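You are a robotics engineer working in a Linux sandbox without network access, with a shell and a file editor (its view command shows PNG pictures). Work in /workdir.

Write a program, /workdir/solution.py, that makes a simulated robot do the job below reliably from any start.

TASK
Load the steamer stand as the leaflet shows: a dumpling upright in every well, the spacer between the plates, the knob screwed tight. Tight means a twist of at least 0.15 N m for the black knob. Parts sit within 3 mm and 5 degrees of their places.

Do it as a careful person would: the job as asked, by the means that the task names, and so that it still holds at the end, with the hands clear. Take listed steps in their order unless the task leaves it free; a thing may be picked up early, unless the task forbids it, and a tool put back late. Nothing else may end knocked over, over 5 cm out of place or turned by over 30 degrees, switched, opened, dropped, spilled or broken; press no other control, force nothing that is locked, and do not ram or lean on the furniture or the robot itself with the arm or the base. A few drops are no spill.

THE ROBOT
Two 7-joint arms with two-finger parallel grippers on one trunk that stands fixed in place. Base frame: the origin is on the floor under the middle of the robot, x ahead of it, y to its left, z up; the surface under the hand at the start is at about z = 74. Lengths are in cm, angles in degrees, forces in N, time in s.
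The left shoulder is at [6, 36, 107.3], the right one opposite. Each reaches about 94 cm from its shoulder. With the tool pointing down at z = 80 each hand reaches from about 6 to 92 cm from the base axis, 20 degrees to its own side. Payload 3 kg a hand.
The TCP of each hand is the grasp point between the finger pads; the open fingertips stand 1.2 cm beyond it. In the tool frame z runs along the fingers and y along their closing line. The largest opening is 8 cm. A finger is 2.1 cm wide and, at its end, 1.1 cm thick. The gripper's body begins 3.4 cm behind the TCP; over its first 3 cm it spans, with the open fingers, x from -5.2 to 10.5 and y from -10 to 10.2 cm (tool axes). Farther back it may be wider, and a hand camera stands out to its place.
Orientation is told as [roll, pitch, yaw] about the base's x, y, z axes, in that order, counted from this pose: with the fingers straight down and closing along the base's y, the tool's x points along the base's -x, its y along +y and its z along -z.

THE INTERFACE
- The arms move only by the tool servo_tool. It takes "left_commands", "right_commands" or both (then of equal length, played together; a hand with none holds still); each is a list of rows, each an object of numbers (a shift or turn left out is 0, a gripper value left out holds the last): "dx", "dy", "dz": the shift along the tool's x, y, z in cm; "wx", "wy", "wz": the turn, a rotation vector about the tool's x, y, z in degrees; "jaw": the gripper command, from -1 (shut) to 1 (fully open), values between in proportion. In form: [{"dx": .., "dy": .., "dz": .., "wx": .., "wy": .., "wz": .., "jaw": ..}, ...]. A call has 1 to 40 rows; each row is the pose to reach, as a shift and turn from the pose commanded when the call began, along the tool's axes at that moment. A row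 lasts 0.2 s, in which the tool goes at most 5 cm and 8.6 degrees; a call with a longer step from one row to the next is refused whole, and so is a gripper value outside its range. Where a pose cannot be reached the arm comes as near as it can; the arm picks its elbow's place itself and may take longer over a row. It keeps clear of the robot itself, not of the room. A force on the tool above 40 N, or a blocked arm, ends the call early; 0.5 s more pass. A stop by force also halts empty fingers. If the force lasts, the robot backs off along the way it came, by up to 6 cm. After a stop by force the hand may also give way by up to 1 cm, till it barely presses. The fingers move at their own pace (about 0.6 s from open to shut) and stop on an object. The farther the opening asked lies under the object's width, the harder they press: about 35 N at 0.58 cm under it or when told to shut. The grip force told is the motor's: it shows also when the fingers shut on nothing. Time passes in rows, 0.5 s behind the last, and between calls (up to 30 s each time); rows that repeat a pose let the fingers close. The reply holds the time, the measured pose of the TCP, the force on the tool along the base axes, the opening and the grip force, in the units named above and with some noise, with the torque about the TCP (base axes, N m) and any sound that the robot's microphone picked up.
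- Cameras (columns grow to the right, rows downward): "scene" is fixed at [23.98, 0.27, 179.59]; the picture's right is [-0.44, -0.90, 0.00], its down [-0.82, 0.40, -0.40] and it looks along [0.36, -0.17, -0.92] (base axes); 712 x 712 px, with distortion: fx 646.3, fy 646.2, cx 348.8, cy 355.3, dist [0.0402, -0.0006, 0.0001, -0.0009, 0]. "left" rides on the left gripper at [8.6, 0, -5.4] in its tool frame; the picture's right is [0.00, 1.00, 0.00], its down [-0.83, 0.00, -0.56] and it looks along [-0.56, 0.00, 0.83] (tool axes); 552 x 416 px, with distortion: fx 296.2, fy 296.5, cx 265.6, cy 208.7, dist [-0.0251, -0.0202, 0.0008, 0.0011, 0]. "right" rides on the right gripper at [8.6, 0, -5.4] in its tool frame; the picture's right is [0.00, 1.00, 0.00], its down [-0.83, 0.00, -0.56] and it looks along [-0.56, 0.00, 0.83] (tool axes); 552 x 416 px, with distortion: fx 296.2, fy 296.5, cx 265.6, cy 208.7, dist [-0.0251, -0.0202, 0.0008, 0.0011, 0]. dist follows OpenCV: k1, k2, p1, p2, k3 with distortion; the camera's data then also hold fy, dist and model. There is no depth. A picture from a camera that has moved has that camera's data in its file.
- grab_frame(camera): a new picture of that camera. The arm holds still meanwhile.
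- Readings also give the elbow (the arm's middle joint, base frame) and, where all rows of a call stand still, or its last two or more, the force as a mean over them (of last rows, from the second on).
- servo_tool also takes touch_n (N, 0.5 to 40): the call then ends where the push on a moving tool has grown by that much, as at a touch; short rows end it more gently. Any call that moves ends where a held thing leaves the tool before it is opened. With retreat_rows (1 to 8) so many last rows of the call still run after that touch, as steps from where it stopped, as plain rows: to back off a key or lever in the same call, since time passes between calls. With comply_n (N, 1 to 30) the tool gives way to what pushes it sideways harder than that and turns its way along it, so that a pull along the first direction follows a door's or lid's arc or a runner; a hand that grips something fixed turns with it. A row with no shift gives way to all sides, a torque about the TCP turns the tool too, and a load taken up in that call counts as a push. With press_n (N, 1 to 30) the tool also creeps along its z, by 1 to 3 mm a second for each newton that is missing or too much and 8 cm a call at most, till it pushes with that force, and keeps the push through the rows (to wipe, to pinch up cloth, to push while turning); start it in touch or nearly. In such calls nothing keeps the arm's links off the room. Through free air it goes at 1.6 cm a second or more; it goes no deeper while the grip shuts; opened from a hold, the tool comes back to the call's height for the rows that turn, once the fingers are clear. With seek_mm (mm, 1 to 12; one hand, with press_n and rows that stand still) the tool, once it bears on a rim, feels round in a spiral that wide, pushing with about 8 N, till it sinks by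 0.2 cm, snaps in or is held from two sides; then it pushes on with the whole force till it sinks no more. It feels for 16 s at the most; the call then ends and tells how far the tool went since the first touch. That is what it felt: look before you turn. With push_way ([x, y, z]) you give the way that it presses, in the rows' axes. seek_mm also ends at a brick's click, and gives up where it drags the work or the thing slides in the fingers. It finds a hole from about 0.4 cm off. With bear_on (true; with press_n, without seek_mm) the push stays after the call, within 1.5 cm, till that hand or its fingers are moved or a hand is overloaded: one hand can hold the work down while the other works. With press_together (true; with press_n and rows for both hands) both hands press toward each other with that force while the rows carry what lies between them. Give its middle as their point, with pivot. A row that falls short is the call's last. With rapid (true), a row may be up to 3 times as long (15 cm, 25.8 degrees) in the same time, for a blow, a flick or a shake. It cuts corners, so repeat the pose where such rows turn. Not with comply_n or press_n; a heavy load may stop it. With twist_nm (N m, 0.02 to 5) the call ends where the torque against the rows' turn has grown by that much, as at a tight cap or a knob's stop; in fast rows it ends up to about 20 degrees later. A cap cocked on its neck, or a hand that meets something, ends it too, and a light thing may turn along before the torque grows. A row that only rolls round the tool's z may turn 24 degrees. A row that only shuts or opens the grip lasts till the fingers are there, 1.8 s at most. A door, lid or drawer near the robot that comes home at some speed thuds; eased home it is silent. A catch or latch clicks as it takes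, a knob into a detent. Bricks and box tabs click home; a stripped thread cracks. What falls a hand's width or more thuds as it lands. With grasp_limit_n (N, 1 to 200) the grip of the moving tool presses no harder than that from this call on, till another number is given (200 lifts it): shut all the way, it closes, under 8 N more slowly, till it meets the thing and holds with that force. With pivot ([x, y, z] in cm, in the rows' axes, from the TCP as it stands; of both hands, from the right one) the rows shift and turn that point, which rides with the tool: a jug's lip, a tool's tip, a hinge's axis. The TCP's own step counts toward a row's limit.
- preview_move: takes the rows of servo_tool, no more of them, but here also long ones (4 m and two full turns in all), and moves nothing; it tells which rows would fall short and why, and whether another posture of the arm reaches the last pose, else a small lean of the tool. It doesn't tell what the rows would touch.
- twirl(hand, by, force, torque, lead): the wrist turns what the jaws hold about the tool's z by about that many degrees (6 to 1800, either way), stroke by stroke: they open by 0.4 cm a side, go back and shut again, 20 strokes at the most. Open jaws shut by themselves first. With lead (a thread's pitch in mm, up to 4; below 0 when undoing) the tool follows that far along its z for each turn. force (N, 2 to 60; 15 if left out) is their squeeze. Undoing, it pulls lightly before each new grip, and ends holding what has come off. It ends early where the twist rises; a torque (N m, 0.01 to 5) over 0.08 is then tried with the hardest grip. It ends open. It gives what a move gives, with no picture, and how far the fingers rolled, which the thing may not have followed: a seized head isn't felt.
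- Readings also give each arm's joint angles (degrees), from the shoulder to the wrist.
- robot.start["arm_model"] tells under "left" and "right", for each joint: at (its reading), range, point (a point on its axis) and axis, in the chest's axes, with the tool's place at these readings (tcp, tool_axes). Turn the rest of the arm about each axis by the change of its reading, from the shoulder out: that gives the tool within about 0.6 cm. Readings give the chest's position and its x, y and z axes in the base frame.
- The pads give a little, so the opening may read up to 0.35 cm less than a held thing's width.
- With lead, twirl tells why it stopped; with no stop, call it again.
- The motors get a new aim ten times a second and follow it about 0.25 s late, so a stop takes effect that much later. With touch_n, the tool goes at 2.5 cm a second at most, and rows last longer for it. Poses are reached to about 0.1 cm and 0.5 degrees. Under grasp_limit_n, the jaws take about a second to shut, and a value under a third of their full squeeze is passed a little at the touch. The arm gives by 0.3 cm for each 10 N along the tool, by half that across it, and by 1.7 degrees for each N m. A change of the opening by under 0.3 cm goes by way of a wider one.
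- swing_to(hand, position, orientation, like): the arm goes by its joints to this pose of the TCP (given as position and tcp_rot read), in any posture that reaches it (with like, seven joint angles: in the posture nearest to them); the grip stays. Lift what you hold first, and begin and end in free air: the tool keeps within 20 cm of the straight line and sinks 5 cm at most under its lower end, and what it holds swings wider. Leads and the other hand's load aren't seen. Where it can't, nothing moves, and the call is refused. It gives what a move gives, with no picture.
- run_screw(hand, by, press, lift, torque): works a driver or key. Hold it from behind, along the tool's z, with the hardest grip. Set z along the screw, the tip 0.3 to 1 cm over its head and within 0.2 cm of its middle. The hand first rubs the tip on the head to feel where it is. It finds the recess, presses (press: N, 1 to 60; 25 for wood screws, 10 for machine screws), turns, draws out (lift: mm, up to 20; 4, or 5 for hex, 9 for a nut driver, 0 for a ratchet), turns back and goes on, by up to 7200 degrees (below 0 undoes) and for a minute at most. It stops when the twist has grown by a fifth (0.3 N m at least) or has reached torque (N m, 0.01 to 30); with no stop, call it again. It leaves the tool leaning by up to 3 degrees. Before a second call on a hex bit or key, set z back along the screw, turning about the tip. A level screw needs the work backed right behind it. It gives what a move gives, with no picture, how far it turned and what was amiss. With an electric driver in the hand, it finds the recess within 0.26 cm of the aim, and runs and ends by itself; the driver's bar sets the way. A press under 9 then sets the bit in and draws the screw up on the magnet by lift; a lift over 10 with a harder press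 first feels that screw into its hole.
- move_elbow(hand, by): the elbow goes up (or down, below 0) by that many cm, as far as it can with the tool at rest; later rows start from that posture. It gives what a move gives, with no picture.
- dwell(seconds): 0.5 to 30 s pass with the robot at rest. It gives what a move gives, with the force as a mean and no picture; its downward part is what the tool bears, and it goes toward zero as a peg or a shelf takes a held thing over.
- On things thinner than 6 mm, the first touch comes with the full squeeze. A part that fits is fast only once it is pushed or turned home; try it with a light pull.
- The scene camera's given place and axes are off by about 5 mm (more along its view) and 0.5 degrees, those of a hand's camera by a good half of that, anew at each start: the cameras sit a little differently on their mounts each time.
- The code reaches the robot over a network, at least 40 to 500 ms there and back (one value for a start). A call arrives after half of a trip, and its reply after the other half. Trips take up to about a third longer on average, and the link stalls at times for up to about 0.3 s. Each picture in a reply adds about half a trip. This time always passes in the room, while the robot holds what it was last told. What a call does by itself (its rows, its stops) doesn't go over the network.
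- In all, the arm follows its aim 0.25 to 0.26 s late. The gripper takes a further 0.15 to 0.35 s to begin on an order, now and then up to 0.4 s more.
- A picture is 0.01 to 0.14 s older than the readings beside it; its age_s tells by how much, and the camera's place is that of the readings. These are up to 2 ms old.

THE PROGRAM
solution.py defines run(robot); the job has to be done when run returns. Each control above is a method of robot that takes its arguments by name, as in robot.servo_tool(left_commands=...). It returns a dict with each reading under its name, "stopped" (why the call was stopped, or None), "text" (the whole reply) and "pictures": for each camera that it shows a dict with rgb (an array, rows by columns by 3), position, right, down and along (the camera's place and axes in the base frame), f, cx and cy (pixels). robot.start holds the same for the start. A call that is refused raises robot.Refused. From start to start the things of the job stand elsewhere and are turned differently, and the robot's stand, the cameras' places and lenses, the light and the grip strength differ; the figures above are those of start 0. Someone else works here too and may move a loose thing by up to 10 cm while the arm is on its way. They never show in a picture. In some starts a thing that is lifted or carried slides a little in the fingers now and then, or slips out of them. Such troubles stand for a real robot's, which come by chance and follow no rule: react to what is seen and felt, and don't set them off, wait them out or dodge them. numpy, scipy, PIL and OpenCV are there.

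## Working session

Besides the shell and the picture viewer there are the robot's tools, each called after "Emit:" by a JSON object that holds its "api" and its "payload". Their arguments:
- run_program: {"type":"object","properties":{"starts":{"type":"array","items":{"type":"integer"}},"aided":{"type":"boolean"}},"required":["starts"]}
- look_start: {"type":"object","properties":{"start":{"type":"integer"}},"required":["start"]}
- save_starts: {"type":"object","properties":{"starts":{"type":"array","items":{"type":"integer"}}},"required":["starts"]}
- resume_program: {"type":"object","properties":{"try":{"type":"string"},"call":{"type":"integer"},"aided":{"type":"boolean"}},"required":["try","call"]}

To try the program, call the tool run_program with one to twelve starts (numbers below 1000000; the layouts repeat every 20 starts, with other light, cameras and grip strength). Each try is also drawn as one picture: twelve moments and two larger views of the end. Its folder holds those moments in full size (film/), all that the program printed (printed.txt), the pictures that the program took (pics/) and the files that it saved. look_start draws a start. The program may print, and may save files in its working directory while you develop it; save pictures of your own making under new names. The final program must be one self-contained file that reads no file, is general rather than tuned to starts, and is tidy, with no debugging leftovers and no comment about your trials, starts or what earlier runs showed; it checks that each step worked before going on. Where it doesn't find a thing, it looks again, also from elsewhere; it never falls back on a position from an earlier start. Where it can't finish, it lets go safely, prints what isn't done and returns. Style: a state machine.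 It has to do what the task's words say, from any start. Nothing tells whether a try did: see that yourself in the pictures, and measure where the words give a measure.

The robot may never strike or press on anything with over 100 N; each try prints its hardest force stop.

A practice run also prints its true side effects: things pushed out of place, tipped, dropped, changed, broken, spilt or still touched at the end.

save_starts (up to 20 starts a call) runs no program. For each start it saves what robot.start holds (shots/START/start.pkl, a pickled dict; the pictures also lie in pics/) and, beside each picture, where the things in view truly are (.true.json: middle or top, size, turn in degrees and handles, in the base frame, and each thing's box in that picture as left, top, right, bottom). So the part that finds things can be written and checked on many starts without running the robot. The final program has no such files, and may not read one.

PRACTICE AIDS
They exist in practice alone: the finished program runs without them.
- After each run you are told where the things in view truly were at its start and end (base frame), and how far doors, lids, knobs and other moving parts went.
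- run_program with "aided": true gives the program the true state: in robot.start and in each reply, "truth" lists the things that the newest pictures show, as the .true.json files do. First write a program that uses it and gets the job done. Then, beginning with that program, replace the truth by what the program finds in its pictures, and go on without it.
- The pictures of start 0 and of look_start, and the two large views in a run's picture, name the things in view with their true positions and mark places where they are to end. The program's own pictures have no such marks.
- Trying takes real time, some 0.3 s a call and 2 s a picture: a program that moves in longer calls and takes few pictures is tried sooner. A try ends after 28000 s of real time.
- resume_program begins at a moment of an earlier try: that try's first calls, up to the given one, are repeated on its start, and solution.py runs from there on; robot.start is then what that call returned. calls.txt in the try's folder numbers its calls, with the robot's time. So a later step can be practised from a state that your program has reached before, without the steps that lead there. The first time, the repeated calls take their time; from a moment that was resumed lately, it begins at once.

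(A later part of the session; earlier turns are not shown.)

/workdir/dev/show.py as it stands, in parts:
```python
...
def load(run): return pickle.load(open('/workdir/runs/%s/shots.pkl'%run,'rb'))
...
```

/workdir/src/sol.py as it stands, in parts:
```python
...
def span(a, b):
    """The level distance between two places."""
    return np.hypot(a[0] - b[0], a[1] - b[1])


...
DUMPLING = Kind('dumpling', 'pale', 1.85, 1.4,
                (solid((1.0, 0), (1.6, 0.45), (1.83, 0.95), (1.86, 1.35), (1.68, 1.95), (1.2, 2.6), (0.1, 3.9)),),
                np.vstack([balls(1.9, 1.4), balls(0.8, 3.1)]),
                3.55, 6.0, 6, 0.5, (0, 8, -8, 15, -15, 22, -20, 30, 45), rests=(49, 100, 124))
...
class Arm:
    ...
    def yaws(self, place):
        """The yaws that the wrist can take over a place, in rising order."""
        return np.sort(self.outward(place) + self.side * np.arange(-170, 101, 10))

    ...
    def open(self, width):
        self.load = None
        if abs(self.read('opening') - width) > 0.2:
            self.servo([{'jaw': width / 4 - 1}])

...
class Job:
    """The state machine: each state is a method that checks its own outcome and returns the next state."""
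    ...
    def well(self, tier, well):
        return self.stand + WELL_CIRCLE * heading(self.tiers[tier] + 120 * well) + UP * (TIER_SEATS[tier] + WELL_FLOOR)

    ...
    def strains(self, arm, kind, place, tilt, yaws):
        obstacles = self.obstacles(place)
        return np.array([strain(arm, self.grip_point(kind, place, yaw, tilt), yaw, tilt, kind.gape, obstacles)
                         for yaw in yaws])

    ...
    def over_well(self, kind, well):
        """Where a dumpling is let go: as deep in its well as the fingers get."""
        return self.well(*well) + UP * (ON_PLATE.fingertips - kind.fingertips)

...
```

```bash
cd /workdir; cat src/p2_vision.py; cat src/harness.py; cat dev/lg
```

```text
# ---------------------------------------------------------------- vision

CELL = 0.25
OPPONENT = np.array([[1, -1, 0], [0, 1, -1], [1 / 3, 1 / 3, 1 / 3]], np.float32).T
# Log red/green and green/blue ratios, counted from those of the wooden board.
HUES = {'wood': (0, 0), 'grey': (-0.29, -0.23), 'leaf': (-0.6, 0.33), 'sheen': (-0.47, 0.03),
        'brass': (0.05, 0.62), 'blue': (-0.75, -0.55)}
MOUNT_SLACK = (0.3, 0.3, 0.5, 0.3, 0.3, 0.3)
ON_BOARD = (1, 1, 0, 0, 0, 0)


def grid(middle, half_x, half_y):
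    xs, ys = np.arange(-half_x, half_x, CELL), np.arange(-half_y, half_y, CELL)
    return np.stack(np.meshgrid(xs + middle[0], ys + middle[1], indexing='ij'), -1)


def ring_mean(mask, inner, outer):
    """The share of a ring round each cell of a grid that the mask covers."""
    cells = int(outer / CELL)
    distance = np.hypot(*np.ogrid[-cells:cells + 1, -cells:cells + 1]) * CELL
    kernel = ((distance >= inner) & (distance <= outer)).astype(np.float32)
    return cv2.filter2D(mask.astype(np.float32), -1, kernel / kernel.sum(), borderType=cv2.BORDER_CONSTANT)


class View:
    """A hand camera's picture. The mount is the shift and turn by which the camera sits off its given place."""

    def __init__(self, picture, mount, wood, opening, loaded):
        u, _, vt = np.linalg.svd(np.c_[picture['right'], picture['down'], picture['along']])
        self.lens, self.mount, self.wood = picture, mount, wood
        self.place, self.axes = np.array(picture['position']), u @ vt
        self.rgb = cv2.GaussianBlur(picture['rgb'].astype(np.float32), (0, 0), 0.7) + 4
        self.opening, self.loaded = opening, loaded

    def project(self, points, mount=None):
        mount = self.mount if mount is None else mount
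        seen = (points - self.place) @ self.axes - mount[:3]
        seen = seen @ Rotation.from_rotvec(mount[3:], degrees=True).as_matrix()
        x, y = (seen[:, :2] / np.maximum(seen[:, 2:], 0.1)).T
        k1, k2, p1, p2 = self.lens['dist'][:4]
        rr = np.minimum(x * x + y * y, 1.6)
        gain = 1 + k1 * rr + k2 * rr * rr
        return np.c_[(x * gain + 2 * p1 * x * y + p2 * (rr + 2 * x * x)) * self.lens['f'] + self.lens['cx'],
                     (y * gain + 2 * p2 * x * y + p1 * (rr + 2 * y * y)) * self.lens['fy'] + self.lens['cy']]

    def scale(self, kind, pose):
        """Pixels per cm at a part."""
        return self.lens['f'] / np.linalg.norm(pose[:3] + UP * kind.waist - self.place)

    def shows(self, pixels):
        """Which pixels lie in the picture and are hidden neither by the fingers nor by their load."""
        rows, columns = self.rgb.shape[:2]
        u, v = pixels.T
        aside, down = abs(u - self.lens['cx']) / self.lens['f'], (v - self.lens['cy']) / self.lens['fy']
        hidden = (down > 0.24) & (aside > 0.042 * self.opening - 0.02)
        if self.loaded:
            hidden |= (down > 0.1) & (aside < 0.25)
        return (u > 3) & (u < columns - 4) & (v > 3) & (v < rows - 4) & ~hidden

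    def sample(self, pixels):
        return cv2.remap(self.rgb, pixels.astype(np.float32), None, cv2.INTER_LINEAR,
                         borderMode=cv2.BORDER_REPLICATE)

    def tones(self, cells, height):
        """Hue and brightness of a level grid's cells, and which of them are in view."""
        pixels = self.project(np.c_[cells.reshape(-1, 2), np.full(cells.size // 2, height)])
        rgb = cv2.GaussianBlur(self.sample(pixels.reshape(cells.shape)), (0, 0), 0.6)
        return np.log(rgb) @ OPPONENT, self.shows(pixels).reshape(cells.shape[:2])

    def wood_tone(self, cells, height):
        tones, seen = self.tones(cells, height)
        brown = tones[seen & (tones[..., 0] > 0.18) & (tones[..., 1] > 0.08)]
        if len(brown) < 1000:
            raise Setback('the board is not in view')
        tone = np.median(brown, 0)
        for _ in range(5):
            tone = np.median(brown[np.linalg.norm(brown[:, :2] - tone[:2], axis=1) < 0.12], 0)
        return tone

    def colours(self, cells, height):
        tones, seen = self.tones(cells, height)
        tones = tones - self.wood
        nearest = np.argmin([np.hypot(tones[..., 0] - a, tones[..., 1] - b) for a, b in HUES.values()], axis=0)
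        masks = {name: seen & (nearest == k) for k, name in enumerate(HUES)}
        dark = tones[..., 2] < -0.15
        return dict(masks, seen=seen, dark=masks['grey'] & dark, pale=masks['grey'] & ~dark,
                    ground=masks['wood'] | masks['leaf'] | masks['sheen'])

    def spots(self, kind, cells, height, covers=()):
        """Where something of this kind's colour and size may stand at that height: (score, place), best first.

        What lies behind the covers, level discs given as (middle, radius), counts as unseen.
        """
        masks = self.colours(cells, height + kind.waist)
        for middle, radius in covers:
            share = (self.place[2] - middle[2]) / (self.place[2] - height - kind.waist)
            clear = np.linalg.norm(share * (cells - self.place[:2]) + (self.place - middle)[:2], axis=2) > radius
            masks = {name: mask & clear for name, mask in masks.items()}
        large = kind.radius > 3
        inside = (0.6 * kind.radius * large, 0.94 * kind.radius)
        around = (kind.radius + 0.3, kind.radius + 1.6) if large else (kind.radius + 0.7, kind.radius + 1.7)
        score = (ring_mean(masks[kind.colour], *inside) / np.maximum(ring_mean(masks['seen'], *inside), 0.6)
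                 * ring_mean(masks['ground'], *around) / np.maximum(ring_mean(masks['seen'], *around), 0.5))
        score = cv2.GaussianBlur(score, (0, 0), 1)
        peaks = (score > 0.45) & (score == ndimage.maximum_filter(score, int(2 * kind.radius / CELL)))
        scores, places = score[peaks], np.c_[cells[peaks], np.full(peaks.sum(), height)]
        if kind is DUMPLING and len(places):  # glare on the board is as pale, but has no outline
            scores = scores * (self.roundness(places + UP * kind.waist) > 0.08)
        return [(scores[k], places[k]) for k in np.argsort(-scores) if scores[k]]

    def roundness(self, middles):
        """How much of a dumpling's round outline shows about each of these middles."""
        tones = np.log(self.rgb) @ OPPONENT * np.float32([2, 2, 1])
        slopes = cv2.Sobel(tones, -1, 1, 0, scale=1 / 8) + 1j * cv2.Sobel(tones, -1, 0, 1, scale=1 / 8)
        grain = (slopes ** 2).sum(2) / ((abs(slopes) ** 2).sum(2) + 0.03 ** 2)
        rays = middles - self.place
        across = np.cross(rays, self.axes[:, 1])
        across, along = (way / np.linalg.norm(way, axis=1, keepdims=True) for way in (across, np.cross(rays, across)))
        centres, angles, total = self.project(middles), range(0, 360, 12), 0
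        # A well's hollow is shaded in rings all through, so an inner ring counts against.
        for radius, weight in ((1.8, 1), (1.4, -0.5)):
            for x, y, _ in map(heading, angles):
                pixels = self.project(middles + radius * (x * across + y * along))
                found = ndimage.map_coordinates(grain, pixels.T[::-1], order=1)
                total += weight * self.shows(pixels) * (found * np.exp(-2j * np.angle((pixels - centres) @ [1, 1j]))).real
        return total / len(angles)

    def outline(self, shape, pose, mount):
        """Points of the shape on its pieces' outlines in view: points, pixels, normals, the pieces' sizes."""
        found = []
        for piece in shape:
            pixels = self.project(placed(piece, pose), mount)
            hull = cv2.convexHull(pixels.astype(np.float32), returnPoints=False)[:, 0]
            sides = np.linalg.norm(pixels[hull] - pixels[np.roll(hull, 1)], axis=1)
            length, count = max(sides.sum(), 1e-3), int(np.clip(sides.sum() / 5, 8, 90))
            marks = (np.arange(count) + 0.5) * length / count
            here, ahead, behind = (
                np.array([np.interp(marks + shift, np.cumsum(sides), column, period=length)
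                          for column in np.c_[piece, pixels][hull].T]).T for shift in (0, 1, -1))
            normals = (ahead - behind)[:, [4, 3]] * [1, -1]
            normals /= np.maximum(np.linalg.norm(normals, axis=1, keepdims=True), 1e-9)
            found.append(np.c_[here, normals, np.full(count, length / 7)])
        found = np.vstack(found)
        found = found[self.shows(found[:, 3:5])]
        return found[:, :3], found[:, 3:5], found[:, 5:7], found[:, 7]

    def edges(self, pixels, normals, reach):
        """The clearest edge within reach along each normal: its pixel and a weight from 0 to 1."""
        limit = np.ceil(reach.max()) + 1
        steps = np.arange(-limit, limit + 0.1, 0.5)
        tones = self.sample(pixels[:, None] + normals[:, None] * steps[:, None])
        tones = tones @ OPPONENT / tones.mean((1, 2), keepdims=True)
        slope = np.linalg.norm((tones[:, 2:] - tones[:, :-2]) * [2, 2, 1], axis=2)
        before, peak, after = slope[:, :-2], slope[:, 1:-1], slope[:, 2:]
        away = steps[2:-2] / reach[:, None]
        merit = peak * (1 - 0.6 * away ** 2) * ((peak >= before) & (peak >= after) & (abs(away) <= 1))
        best = np.arange(len(pixels)), merit.argmax(1)
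        offset = steps[2:-2][best[1]] + 0.25 * (before - after)[best] / np.minimum((before - 2 * peak + after)[best], -1e-6)
        found = merit[best] > 0
        return pixels + normals * (offset * found)[:, None], np.clip(peak[best] / 0.08 - 0.15, 0, 1) * found


def fit(views, shape, pose, slack, reaches, mount_slack=(0,) * 6):
    """Draws a shape's outlines onto the edges in the views.

    The slacks tell how far pose and mount may be off, 0 fixing a value; the reaches, in pixels, how
    far edges are sought in each round. Returns pose, mount and the share of the outline that lies on
    edges in the worst view.
    """
    prior, state = np.r_[pose, np.zeros(6)], np.r_[pose, views[0].mount]
    slack = np.r_[slack, mount_slack].astype(float)
    free = slack > 0
    nudges = np.diag(slack)[free]

    def misses(marks, values):
        return [((view.project(placed(points, values[:6]), values[6:]) - edge) * normals).sum(1)
                for view, points, normals, edge, _ in marks]

    for reach in reaches:
        marks = []
        for view in views:
            points, pixels, normals, size = view.outline(shape, state[:6], state[6:])
            if len(points) < 8:
                return state[:6], state[6:], 0.0
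            marks.append((view, points, normals, *view.edges(pixels, normals, np.clip(size, 1.5, reach))))
        weight = np.concatenate([mark[4] for mark in marks])
        miss = np.concatenate(misses(marks, state))
        slopes = np.array([np.concatenate(misses(marks, state + nudge / 100)) - miss for nudge in nudges]).T * 100
        step = np.zeros(len(nudges))
        for _ in range(8):
            trusted = slopes.T * weight / (1 + ((miss + slopes @ step) * 5 / reach) ** 2)
            step = -np.linalg.solve(trusted @ slopes + 0.3 * np.eye(len(step)),
                                    trusted @ miss + 0.3 * (state - prior)[free] / slack[free])
        state = state + step @ nudges
    score = min(np.mean((abs(miss) < 0.6 * reaches[-1]) & (mark[4] > 0.2))
                for miss, mark in zip(misses(marks, state), marks))
    return state[:6], state[6:], score


def measure(view, kind, pose, slack=ON_BOARD, doubt=0.8):
    """A part's pose and the fit's score, from a guess that is good to about `doubt` cm."""
    scale = view.scale(kind, pose)
    fine = max(2.0, 0.13 * scale) if kind.radius < 3 else 2.0
    reaches = (max(doubt * scale, fine), max(doubt * scale / 2, fine), fine, fine)
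    if kind is not PLATE:
        pose, _, score = fit([view], kind.shape, pose, slack, reaches)
        return pose, score
    pose, _, rim = fit([view], kind.shape[:1], pose, slack, reaches)
    turnable = np.maximum(slack, [0, 0, 0, 10, 0, 0])
    tries = [fit([view], WELLS + VENTS, pose + [0, 0, 0, turn, 0, 0], (0, 0, 0, 10, 0, 0), (6, 3, 2))
             for turn in (0, *range(-60, 60, 8))]
    pose, _, score = fit([view], kind.shape, max(tries, key=lambda t: t[2])[0], turnable, (3, 2, 2))
    return pose, min(rim, score + 0.2)


def misfit(views, kind, pose):
    """How far, as a root mean square in cm, a part's outlines lie from the edges in the views."""
    squares = []
    for view in views:
        scale = view.scale(kind, pose)
        _, pixels, normals, _ = view.outline(kind.shape, pose, view.mount)
        if len(pixels) < 8:
            return np.inf
        edges, weights = view.edges(pixels, normals, np.full(len(pixels), max(0.5 * scale, 3)))
        misses = np.minimum(abs(((edges - pixels) * normals).sum(1)) / scale, 0.4)
        squares.append(np.mean(np.where(weights > 0.2, misses, 0.4) ** 2))
    return np.sqrt(np.mean(squares))


def toppled(views, kind, place):
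    """The part as it lies, if it fits the views clearly better lying than standing; else None."""
    reaches = (10, 6, 4)
    standing = fit(views, kind.shape[:1], upright(place), ON_BOARD, reaches + (4,))[0]
    limit, found = 0.85 * min(misfit(views, form, standing) for form in (kind, kind.lying(0))), None
    for form in map(kind.lying, kind.rests):
        for yaw in range(0, 360, 30):
            pose = fit(views, form.shape, upright(standing, yaw), (1, 1, 0, 30, 0, 0), reaches)[0]
            if misfit(views, form, pose) < limit:
                limit, found = misfit(views, form, pose), Part(form, pose)
    return found


def search(view, part, slack):
    """The pose of a stand or plate, sought round where it was and where its colour shows; else None."""
    spots = view.spots(part.kind, grid(part.pose, 20, 20), part.pose[2])[:1]
    middles = [part.pose[:3]] + [place for _, place in spots if span(place, part.pose) < 14]
    for shift in [0] + [size * heading(angle) for size in (1.5, 3) for angle in range(0, 360, 45)]:
        for middle in middles:
            pose, score = measure(view, part.kind, upright(middle + shift, part.pose[3]), slack)
            if score > 0.6:
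                return pose
    return None


def dumplings_on(views, plate):
    """The round things on a plate: (score, place at the depth of its wells), best first."""
    cells = grid(plate, 9, 9).reshape(-1, 2)
    out = np.linalg.norm(cells - plate[:2], axis=1)
    places = np.c_[cells, np.full(len(cells), plate[2] + WELL_FLOOR)][(out > 2.6) & (out < PLATE.radius)]
    scores = np.max([np.mean([view.roundness(places + UP * height) for view in views], axis=0)
                     for height in (1.4, 1.9, 2.4)], axis=0)
    found = []
    while scores.max() > 0.22:
        found.append((scores.max(), places[scores.argmax()]))
        scores[np.linalg.norm(places[:, :2] - found[-1][1][:2], axis=1) < 3.1] = 0
    return found


def find_board(views, cells, height):
    """The corners of the rectangle that best covers the leaf and the board's wood, which is redder than the table's."""
    evidence, counts = 0, 0
    for view in views:
        tones, seen = view.tones(cells, height)
        red, yellow, _ = np.moveaxis(tones - view.wood, 2, 0)
        likeness = np.clip(red - yellow + 0.08, 0, 0.13) * (np.hypot(red, yellow) < 0.2)
        evidence += np.where(view.colours(cells, height)['leaf'], 0.13, likeness) * seen
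        counts += seen
    evidence, options = (evidence / np.maximum(counts, 1))[::2, ::2], []
    for angle in range(-90, 90, 2):
        corners = cv2.boxPoints(((0, 0), BOARD_SIZE, angle))
        kernel = cv2.fillConvexPoly(np.zeros((201, 201)), np.int32(np.round(corners[:, ::-1] / (2 * CELL))) + 100, 1)
        cover = cv2.filter2D(evidence, -1, kernel / kernel.sum(), borderType=cv2.BORDER_CONSTANT)
        options.append((cover.max(), corners + cells[::2, ::2].reshape(-1, 2)[cover.argmax()]))
    return np.float32(max(options, key=lambda option: option[0])[1])


# ======== practice harness (not part of the final program)
import pickle, traceback, sys
np.set_printoptions(precision=2, suppress=True, linewidth=200)
_run = run
_LOG = None; _T = [0.0]; _TRUTH = [None]; _SHOTS = []
MAX_SETBACKS = 16
def _log(*a): print('%6.1f' % _T[0], *a, file=_LOG, flush=True)
def _near(name, p):
    ts = [t for t in _TRUTH[0] or [] if t['name'].endswith(name) and 'centre' in t]
    if not ts: return None
    return min(ts, key=lambda t: np.linalg.norm(np.r_[t['centre'][:2], t['foot_top_z'][0]] - p[:3]))
def _caller():
    return '/'.join(f.name for f in traceback.extract_stack() if f.filename == __file__ or 'solution' in f.filename if not f.name.startswith(('_', '<', 'run', 'servo', 'follow')))
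class _Proxy:
    def __init__(s, robot): s.r = robot; s.start = robot.start; s.Refused = robot.Refused; s.job = None
    def __getattr__(s, name):
        def _call(**kw):
            rep = getattr(s.r, name)(**kw)
            if 't' in rep: _T[0] = rep['t']
            if rep.get('truth') is not None: _TRUTH[0] = rep['truth']
            if name == 'grab_frame':
                c = kw['camera']; arm = getattr(s.job, c, None)
                _SHOTS.append((_caller(), c, dict(rep, t=_T[0], mount=arm.mount.copy() if arm else None, wood=arm.wood if arm else None, load=arm.load.name if arm and arm.load else None, state={k: v for k, v in s.job.left.readings.items() if k not in ('pictures', 'arm_model', 'truth')})))
                _log('PIC', len(_SHOTS) - 1, c, _caller())
            else:
                h = 'left' if 'left_commands' in kw or kw.get('hand') == 'left' or name == 'dwell' else 'right'
                extra = [x[:110] for x in rep['text'].split('\n') if not x.startswith(('t:', 'left_', 'right_', 'chest', 'left joints', 'right joints', 'stops so'))]
                arm = getattr(s.job, h); held = ''
                if arm.load and 'position' in str(rep.keys()):
                    p = np.array(rep[h + '_position']); t = _near(arm.load.name, p - [0, 0, 2.5])
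                    r = rep[h + '_tcp_rot']
                    if t: held = 'HELD %s tilt %s yaw %.0f' % ((np.array(t['centre']) - p) @ attitude(r[2], r[1], r[0]), t['tilt'], wrap(t['yaw'] - r[2]))
                if any(w in _caller() for w in ('screw','tighten','check_knob')):
                    k, st = (_near(n, np.array(rep[h + '_position'])) for n in ('knob', 'stand'))
                    if k and st: held += ' REL %.0f stand %.0f z %.1f' % (wrap(k['yaw'] - st['yaw']), st['yaw'], k['foot_top_z'][0])
                _log(h[0], _caller(), rep[h + '_position'], rep[h + '_tcp_rot'], 'F', rep[h + '_contact_force'], 'Tz', rep[h + '_torque'][2], 'op', rep[h + '_opening'], 'ff', rep[h + '_finger_force'], 'J', np.int32(rep[h + '_joint angles']), 'E%.0f' % rep[h + '_elbow'][2], held, extra or '')
            return rep
        return _call
_measure = measure
def measure(view, kind, pose, *a, **k):
    out, score = _measure(view, kind, pose, *a, **k)
    t = _near(kind.name, out); s = ''
    if t: s = 'ERR %s yaw %.1f tilt %s' % (out[:3] - np.r_[t['centre'][:2], t['foot_top_z'][0]], wrap(out[3] - t['yaw'] - 90, 120) if kind is PLATE else 0, t['tilt'])
    _log('   MEAS', _caller().split('/')[-2], kind.name, out, 'score %.2f' % score, 'from guess %.2f' % span(out, pose), s)
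    return out, score
_init = Job.__init__
def _jobinit(self, robot): _init(self, robot); robot.job = self; _hook(self)
Job.__init__ = _jobinit
def _hook(job): pass
_sinit = Setback.__init__
def _setback(self, *a): _sinit(self, *a); _log('SETBACK', *a, _caller())
Setback.__init__ = _setback
_tp = toppled
def toppled(views, kind, place):
    out = _tp(views, kind, place); t = _near(kind.name, place)
    _log('   TOPPLED?', _caller().split('/')[-2], out and (out.kind.lean, out.pose[:4]), len(views), 'truth tilt', t and t['tilt'], t and t['centre'])
    return out
_da = dumplings_on
def dumplings_on(views, plate):
    out = _da(views, plate)
    _log('   ROUND', [('%.2f' % s, p, '%.1f' % span(_near('dumpling', p)['centre'], p) if _near('dumpling', p) else '') for s, p in out])
    return out
_fit = fit
def fit(views, *a, **k):
    out = _fit(views, *a, **k)
    if len(views) > 3: _log('   CAL', out[0], out[1], out[2], (_near('stand', out[0]) or {}).get('centre'))
    return out
def run(robot):
    global _LOG
    _LOG = open('log.txt', 'w'); proxy = _Proxy(robot)
    try: _run(proxy)
    except Exception: traceback.print_exc(file=_LOG); print(traceback.format_exc()[-700:])
    finally:
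        j = proxy.job
        _log('TRUTH', [(t['name'].split()[-1], t['centre'], t['yaw'], t['tilt']) for t in _TRUTH[0] or [] if 'tilt' in t])
        _log('CPU', __import__('time').process_time()); _log('END', j.stand, j.level, j.tiers, j.filled); _LOG.close(); pickle.dump(_SHOTS, open('shots.pkl', 'wb'))
#!/bin/bash
# lg RUN T0 T1 [width] : compact log
sed -e 's/lower_plate\/mount_plate/LP/; s/upper_plate\/mount_plate/UP/; s/fetch\/take\///; s/dumplings\//d\//; s/stopped in row \([0-9]*\) ([a-z]* hand)/STOP\1/; s/the force on the tool changed by as much as was asked; the commanded pose.*/touch/; s/the torque grew by the amount asked.*/torque/; s/, /,/g; s/  */ /g' /workdir/runs/$1/log.txt | { [ -n "$J" ] && cat || sed -e 's/ J \[[^]]*\] E[0-9]*//'; } | awk -v a=$2 -v b=$3 '$1>=a && $1<=b' | cut -c1-${4:-200}
```

```bash
cd /workdir; ls runs/032_start44; cat runs/032_start44/printed.txt | head -30; grep -n "SETBACK\|CPU\|END\|TRUTH" runs/032_start44/log.txt | cut -c1-260 | head -40; for s in 40 41 42 43 45 46 47 48 49 50 51; do echo $s $(grep CPU runs/032_start$s/log.txt) $(grep -c SETBACK runs/032_start$s/log.txt); done
```

```text
calls.txt
film
film.png
log.txt
pics
printed.txt
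shots.pkl
solution.py
calibrate: the stand has moved
dumplings: the dumpling had to be brought to a better place first
dumplings: the dumpling had to be brought to a better place first
dumplings: the dumpling had to be brought to a better place first
dumplings: the dumpling had to be brought to a better place first
dumplings: the dumpling had to be brought to a better place first
dumplings: the dumpling had to be brought to a better place first
dumplings: the dumpling had to be brought to a better place first
dumplings: the dumpling had to be brought to a better place first
dumplings: the dumpling had to be brought to a better place first
dumplings: the dumpling had to be brought to a better place first
dumplings: the dumpling had to be brought to a better place first
dumplings: the dumpling had to be brought to a better place first
dumplings: the dumpling had to be brought to a better place first
dumplings: the dumpling had to be brought to a better place first
dumplings: the dumpling had to be brought to a better place first
dumplings: the dumpling had to be brought to a better place first
Not done. Still to be loaded: plate (1), knob (1), spacer (1), dumpling (5). The knob is not tight.
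16:  34.9 SETBACK the stand has moved calibrate
173: 295.5 SETBACK the dumpling had to be brought to a better place first dumplings/fetch
214: 385.3 SETBACK the dumpling had to be brought to a better place first dumplings/fetch
254: 467.9 SETBACK the dumpling had to be brought to a better place first dumplings/fetch
295: 552.0 SETBACK the dumpling had to be brought to a better place first dumplings/fetch
338: 641.9 SETBACK the dumpling had to be brought to a better place first dumplings/fetch
377: 724.2 SETBACK the dumpling had to be brought to a better place first dumplings/fetch
417: 804.8 SETBACK the dumpling had to be brought to a better place first dumplings/fetch
459: 892.6 SETBACK the dumpling had to be brought to a better place first dumplings/fetch
498: 976.1 SETBACK the dumpling had to be brought to a better place first dumplings/fetch
538:1059.2 SETBACK the dumpling had to be brought to a better place first dumplings/fetch
578:1142.1 SETBACK the dumpling had to be brought to a better place first dumplings/fetch
620:1230.1 SETBACK the dumpling had to be brought to a better place first dumplings/fetch
660:1314.8 SETBACK the dumpling had to be brought to a better place first dumplings/fetch
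700:1401.0 SETBACK the dumpling had to be brought to a better place first dumplings/fetch
741:1485.4 SETBACK the dumpling had to be brought to a better place first dumplings/fetch
781:1572.8 SETBACK the dumpling had to be brought to a better place first dumplings/fetch
783:1576.5 TRUTH [('stand', [68.4, 6.8, 81.4], -90.0, 0), ('plate', [85.1, 18.9, 76.8], -90.0, 0), ('dumpling', [68.1, 11.5, 79.4], -16.0, 2), ('dumpling', [65.4, -25.6, 76.9], 130.0, 0), ('dumpling', [65.8, -33.2, 76.9], -16.0, 0), ('plate', [68.4, 6.8, 79.0]
784:1576.5 CPU 307.681023996
785:1576.5 END [68.43  6.79 75.02] 75.01571836099211 [np.float64(93.9178581271155)] {(0, 0)}
40 863.1 CPU 108.149969002 1
41 739.8 CPU 109.917367851 0
42 812.4 CPU 112.027438502 0
43 881.1 CPU 112.746401449 2
45 871.9 CPU 129.802819967 4
46 790.8 CPU 110.45197485 0
47 846.6 CPU 105.32355503 0
48 712.1 CPU 117.074550668 1
49 838.5 CPU 110.80825636 0
50 1023.5 CPU 131.103643615 3
51 793.3 CPU 106.26805331 1
```

```bash
cd /workdir; cat dev/t9.py | head -30; cat dev/t27.py; cat dev/show.py; ls dev
```

```text
import sys,glob,time,pickle; sys.path.insert(0,'../src')
from sol import *
from show import load
np.set_printoptions(precision=2,suppress=True,linewidth=200)
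def view_of(s):
    r=s[2]; c=s[1]
    return View(r['pictures'][c], r['mount'], r['wood'], r['state'][c+'_opening'], r['load'] not in (None,'plate'))
def lying(lean):
    p=Rotation.from_euler('y',lean,degrees=True).apply(DUMPLING.shape[0]-1.4*UP)
    return (p-UP*p[:,2].min(),)
def resid(views,shape,pose):
    out=[]
    for v in views:
        scale=v.lens['f']/np.linalg.norm(pose[:3]+UP*1.4-v.place)
        pts,pix,nor,size=v.outline(shape,pose,v.mount)
        e,w=v.edges(pix,nor,np.full(len(pix),max(0.5*scale,3)))
        m=abs(((e-pix)*nor).sum(1))/scale
        out.append(np.mean(np.where(w>0.2,np.minimum(m,0.4),0.4)**2)**.5)
    return np.array(out)
if __name__=='__main__':
  L=lying(124)
  for run in sorted(glob.glob('../runs/023_start*')):
    run=run.split('/')[-1]; S=load(run)
    for i,s in enumerate(S):
        if s[0].endswith('dumplings/fetch/take/sight/look') and i+2<len(S) and S[i+2][0].endswith('grasp/look'):
            tcp=np.array(S[i+2][2]['state'][s[1]+'_position'])
            t=min([t for t in S[i+2][2]['truth'] if 'dumpling' in t['name']],key=lambda t:span(t['centre'],tcp))
            V=[view_of(S[i+k]) for k in range(3)]
            g=upright(np.r_[tcp[:2],75.0]); t0=time.time()
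            txt=''
import sys,glob,re; sys.path.insert(0,'/workdir/src')
from sol import *
np.set_printoptions(precision=2,suppress=True)
def nums(s): return np.array([float(x) for x in re.findall(r'-?\d+\.?\d*(?:e-?\d+)?',s)])
rows=[]
for f in sorted(glob.glob(sys.argv[1] if len(sys.argv)>1 else '../runs/0[23]*/log.txt')):
    stand=None; Fs=[]; last=None
    for line in open(f):
        if 'MEAS search plate' in line or 'MEAS sight_stack plate' in line:
            new=nums(line[line.index('['):line.index(']')])[:3]
            if last is not None:
                rows.append(last+(span(new,stand),)); last=None
            stand=new
        m=re.match(r'\s*([\d.]+) ([lr]) (\S+) (\[.*?\]) (\[.*?\]) F (\[.*?\])',line)
        if not m or stand is None: continue
        t,h,name,p,r,F=m.groups(); p,r,F=nums(p),nums(r),nums(F)
        if 'seat_dumpling' in name and 'let_go' not in name: Fs.append(np.hypot(*F[:2]))
        if 'seat_dumpling/let_go/open' in name:
            if p[2]<83:
                top=(np.r_[stand[:2],87.8]-p)@attitude(r[2],r[1],r[0])
                last=(f.split('/')[2],float(t),h,top,r[1],p[2],max(Fs))
            Fs=[]
rows.sort(key=lambda r:(round(r[4]/4),r[3][0]))
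from collections import Counter
print(len(rows))
for r in rows:
    if r[6]>2.0 or r[7]>0.2 or r[5]>80.15: print(r[0],r[1],r[2],r[3],'tilt %.0f z %.2f F %.1f moved %.2f'%r[4:])
print()
c=Counter((r[2],int(round(r[4])),round(r[3][0]*2)/2,round(r[3][1]*2)/2) for r in rows)
print(sorted(c.items(),key=lambda k:k[0][1:]))
import sys,pickle
from mont import *
def load(run): return pickle.load(open('/workdir/runs/%s/shots.pkl'%run,'rb'))
def show(S,idx,cols=4,out='a.png',scale=1.0):
    mont([S[i][2]['pictures'][S[i][1]]['rgb'][:,:,::-1] for i in idx],cols,out,scale,labels=['%d %s %s'%(i,S[i][0],S[i][1]) for i in idx])
if __name__=='__main__':
    S=load(sys.argv[1])
    if len(sys.argv)==2: print([(i,s[0],s[1][0]) for i,s in enumerate(S)])
    else: show(S,eval(sys.argv[2]),int(sys.argv[3]) if len(sys.argv)>3 else 3)
a.png
b.png
ba0.py
c.png
cols.py
corr3_left.npy
data.py
det.py
geo.py
lg
lib0.py
lib1.py
lib2.py
mont.py
mounts_left.pkl
o1.txt
o2.txt
prof.py
proto1.py
proto2.py
show.py
t1.py
t10.py
t11.py
t12.py
t13.py
t14.py
t15.py
t16.py
t17.py
t18.py
t19.py
t2.py
t20.py
t21.py
t22.py
t23.py
t24.py
t25.py
t26.pkl
t26.py
t27.py
t3.py
t4.py
t5.py
t6.py
t7.py
t8.py
t9.py
t_cap.py
t_data.py
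t_knob.py
tv.py
```

```bash
cd /workdir/dev; cat > t28.py <<'E'
import sys,pickle; sys.path.insert(0,'/workdir/src')
from sol import *
np.set_printoptions(precision=2,suppress=True,linewidth=200)
import glob
class R: 
    start=pickle.load(open(sorted(glob.glob('/workdir/shots/*/start.pkl'))[0],'rb'))
def mk(stand,tiers,filled):
    j=Job(R); j.level=75.0; j.stand=np.r_[stand,75.0]; j.tiers=list(tiers); j.filled=set(filled); j.scenery=np.zeros((0,4))
    return j
def table(j,well,tilts=DUMPLING.tilts):
    g=j.over_well(DUMPLING,well); out={}
    for arm in j.arms:
        out[arm.name]=[(t,round(float(j.strains(arm,DUMPLING,g,t,arm.yaws(g)).min()),2)) for t in tilts]
    return out
if __name__=='__main__':
    j=mk([68.43,6.79],[93.9],{(0,0)})
    print(j.left.shoulder,j.right.shoulder,[span(j.stand,a.shoulder) for a in j.arms])
    for w in range(3):
        print(w,j.well(0,w))
        for k,v in table(j,(0,w)).items(): print('  ',k,v)
E
python t28.py; ls /workdir/shots | head -70 | tr '\n' ' '; ./lg 032_start44 180 300 220 | grep -v "PIC\|MEAS" | tail -50
```

```text
[  6.01  35.97 107.31] [  6.01 -36.03 107.31] [np.float64(68.90376477377707), np.float64(75.69550052678166)]
0 [68.12 11.38 77.5 ]
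   left [(0, inf), (8, inf), (-8, inf), (15, 0.46), (-15, 2.2), (22, 0.31), (-20, 0.58), (30, 0.42), (45, 0.45)]
   right [(0, inf), (8, 3.78), (-8, inf), (15, 1.58), (-15, 2.57), (22, 1.17), (-20, 1.51), (30, 1.8), (45, 2.12)]
1 [64.61  4.22 77.5 ]
   left [(0, inf), (8, 2.38), (-8, inf), (15, 0.56), (-15, 1.56), (22, 0.51), (-20, 0.75), (30, 0.7), (45, 0.71)]
   right [(0, inf), (8, 2.16), (-8, inf), (15, 0.81), (-15, 1.18), (22, 0.75), (-20, 0.65), (30, 3.25), (45, inf)]
2 [72.56  4.77 77.5 ]
   left [(0, inf), (8, 2.12), (-8, inf), (15, 1.17), (-15, 2.0), (22, 2.72), (-20, 3.05), (30, inf), (45, inf)]
   right [(0, inf), (8, 3.42), (-8, inf), (15, 1.51), (-15, 2.07), (22, 1.14), (-20, 1.36), (30, 1.57), (45, 1.79)]
0 1 10 11 12 13 14 15 16 17 18 19 2 20 21 22 23 24 25 26 27 28 29 3 30 31 32 33 34 35 36 37 38 39 4 40 41 42 43 44 45 46 47 48 49 5 50 51 52 53 54 55 56 57 58 59 6 7 8 9  180.1 l LP/thread/touch_stud/settle [68.38,6.72,92.17] [0.0,51.6,-90.4] F [0.6,0.6,0.7] Tz 0.02 op 1.94 ff 24.0 HELD [-1.1 0.02 0.98] tilt 0 yaw -26 
 184.8 l LP/thread/touch_stud/slide [68.44,6.77,89.33] [0.0,51.6,-90.4] F [0.7,-0.6,0.3] Tz -0.02 op 1.94 ff 24.1 HELD [-1.04 -0.04 0.99] tilt 0 yaw -26 
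 189.4 l LP/slide [68.48,6.79,81.28] [0.0,51.6,-90.4] F [0.0,-0.3,-2.0] Tz 0.03 op 1.94 ff 24.2 HELD [-1.09 0.02 1.01] tilt 0 yaw -26 
 191.3 l LP/lower_and_let_go/slide [68.42,6.76,80.45] [0.0,51.6,-90.4] F [0.4,1.1,0.6] Tz -0.02 op 1.94 ff 24.2 HELD [-1.11 -0.02 0.93] tilt 0 yaw -26 ['STOP6: touch
 192.6 l LP/lower_and_let_go/let_go/open [68.42,6.76,80.44] [0.0,51.6,-90.4] F [0.6,0.2,-0.6] Tz -0.01 op 4.0 ff 0.0 
 194.6 l LP/lower_and_let_go/let_go/rise/go [68.56,6.75,92.57] [0.0,51.6,-90.4] F [0.8,-0.8,0.2] Tz -0.03 op 4.0 ff 0.1 
 198.1 r LP/park/go [58.93,-51.0,103.14] [0.1,-0.2,-0.1] F [-1.1,-0.1,0.8] Tz 0.02 op 3.02 ff 0.1 
 200.3 l lower_plate/check_top_plate/view_stack/travel/go [68.28,5.79,95.62] [0.3,10.1,-90.4] F [0.0,0.1,0.2] Tz -0.01 op 4.0 ff 0.0 
 207.9 l d/use/park/go [59.0,51.04,102.81] [-0.1,0.3,0.1] F [0.1,-0.2,-0.5] Tz 0.02 op 4.0 ff 0.1 
 209.2 r d/open [58.94,-50.98,103.14] [0.1,-0.2,0.0] F [0.5,-0.3,-0.4] Tz 0.02 op 6.0 ff 0.1 
 212.2 r d/travel/go [66.27,-14.0,92.39] [0.2,15.3,39.9] F [0.1,0.3,-0.6] Tz 0.0 op 6.0 ff 0.1 
 215.0 r d/grasp/hover/travel/go [65.81,-14.2,92.46] [-0.2,14.8,50.2] F [0.0,-0.7,-0.5] Tz 0.01 op 6.0 ff 0.0 
 217.0 r d/grasp/hover/go [65.69,-14.1,81.89] [0.0,15.2,50.1] F [0.3,-0.2,0.1] Tz 0.0 op 6.0 ff 0.1 
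 220.3 r d/grasp/straddle/go [65.73,-14.2,77.01] [0.0,15.2,50.1] F [0.9,0.5,-0.4] Tz 0.02 op 6.0 ff 0.1 
 220.3 TOPPLED? grasp None 3 truth tilt 0 [65.7,-14.2,76.9]
 225.6 r d/grasp/close_on/grip [65.73,-14.2,77.02] [0.0,15.2,50.1] F [-0.1,-0.8,-0.3] Tz 0.0 op 3.58 ff 5.4 
 228.1 r d/carry_to/travel/rise/go [65.72,-14.43,92.44] [0.0,15.2,50.1] F [-0.4,0.2,-0.2] Tz -0.02 op 3.58 ff 6.2 HELD [-0.02 0.03 0.04] tilt 0 yaw -140 
 231.5 r d/carry_to/travel/go [68.16,11.45,92.66] [-0.3,14.8,127.3] F [1.4,0.1,-0.8] Tz -0.03 op 3.58 ff 4.6 HELD [-0.03 -0.06 0.05] tilt 1 yaw -142 
 238.4 r d/seat_dumpling/go [68.24,11.52,82.31] [0.2,14.9,127.3] F [0.3,0.1,-0.7] Tz -0.02 op 3.58 ff 5.3 HELD [-0.04 0.04 0.1 ] tilt 0 yaw -142 
 239.8 r d/seat_dumpling/settle [68.17,11.46,81.25] [0.2,14.9,127.3] F [0.5,0.8,0.1] Tz 0.01 op 3.58 ff 4.7 HELD [-0.08 0.03 0.03] tilt 0 yaw -142 
 240.9 r d/seat_dumpling/settle [68.17,11.46,81.03] [0.2,14.9,127.3] F [-0.4,-0.4,-1.3] Tz -0.01 op 3.58 ff 4.8 HELD [-0.08 0.03 0.01] tilt 0 yaw -142 
 242.7 r d/seat_dumpling/slide [68.15,11.44,80.16] [0.2,14.9,127.3] F [0.3,-0.7,-0.1] Tz 0.0 op 3.58 ff 4.7 HELD [-0.09 0. 0.04] tilt 0 yaw -142 
 244.0 r d/seat_dumpling/let_go/open [68.15,11.45,80.16] [0.2,14.9,127.3] F [0.9,1.0,0.7] Tz -0.01 op 6.0 ff 0.1 
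 246.0 r d/seat_dumpling/let_go/rise/go [68.18,11.31,92.44] [-0.2,14.8,127.3] F [-0.5,0.1,0.5] Tz 0.02 op 6.0 ff 0.1 
 247.5 r check_wells/view_stack/travel/go [67.58,7.78,95.5] [-0.2,10.4,127.4] F [0.0,-0.5,0.5] Tz 0.0 op 6.0 ff 0.1 
 264.2 r d/travel/go [76.16,-14.71,92.52] [0.3,0.0,46.5] F [-0.1,0.4,0.0] Tz 0.0 op 6.0 ff 0.1 
 267.6 r d/grasp/hover/go [75.73,-14.29,81.73] [0.2,0.0,47.5] F [-0.5,0.3,0.0] Tz 0.02 op 6.0 ff 0.0 
 270.9 r d/grasp/straddle/go [75.56,-14.22,76.63] [-0.3,0.0,47.5] F [0.2,-0.5,-1.3] Tz -0.01 op 6.0 ff 0.1 
 271.9 r d/grasp/straddle/settle [75.66,-14.12,76.75] [-0.3,0.0,47.5] F [0.1,-0.1,0.2] Tz -0.01 op 6.0 ff 0.1 
 271.9 TOPPLED? grasp None 3 truth tilt 0 [75.7,-14.1,76.9]
 276.9 r d/grasp/close_on/grip [75.7,-14.15,76.75] [-0.3,0.0,47.5] F [0.0,0.7,-0.1] Tz 0.03 op 3.63 ff 6.4 
 279.4 r d/fetch/set_down/travel/rise/go [75.82,-14.0,92.53] [0.2,0.0,47.5] F [-0.6,-0.4,-0.6] Tz -0.02 op 3.63 ff 5.6 HELD [-0.05 -0.06 -0.27] tilt 1 yaw -138 
 281.4 r d/fetch/set_down/travel/go [69.22,-17.45,92.47] [0.1,0.1,16.6] F [-0.3,0.3,-1.0] Tz 0.02 op 3.63 ff 5.6 HELD [-0.09 0.03 -0.23] tilt 1 yaw -138 
 287.6 r d/fetch/set_down/go [69.39,-17.17,79.79] [-0.3,-0.1,16.6] F [0.1,1.1,-0.4] Tz 0.0 op 3.63 ff 6.3 HELD [-0.1 -0.06 -0.21] tilt 1 yaw -138 
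 291.8 r d/fetch/set_down/lower_and_let_go/slide [69.39,-17.22,76.73] [-0.3,-0.1,16.6] F [1.0,-0.7,-0.7] Tz 0.0 op 3.63 ff 5.6 HELD [-0.02 0.01 -0.27] tilt 0 yaw -138 ['STOP18: touch
 293.0 r d/fetch/set_down/lower_and_let_go/let_go/open [69.38,-17.22,76.73] [-0.3,-0.1,16.6] F [0.7,0.5,0.4] Tz -0.01 op 6.0 ff 0.0 
 295.5 r d/fetch/set_down/lower_and_let_go/let_go/rise/go [69.35,-17.14,92.58] [0.1,0.2,16.6] F [0.5,-0.1,-0.3] Tz 0.0 op 6.0 ff 0.0 
 295.5 SETBACK the dumpling had to be brought to a better place first d/fetch
 298.5 r recover/clear_hands/park/go [58.79,-50.9,103.0] [-0.1,-0.2,0.1] F [0.2,0.9,-0.3] Tz -0.02 op 6.0 ff 0.1 
 299.7 l recover/look_over_table/open [59.05,51.0,102.86] [-0.1,0.3,0.1] F [-0.1,-0.5,1.0] Tz 0.01 op 8.01 ff 0.1 
```

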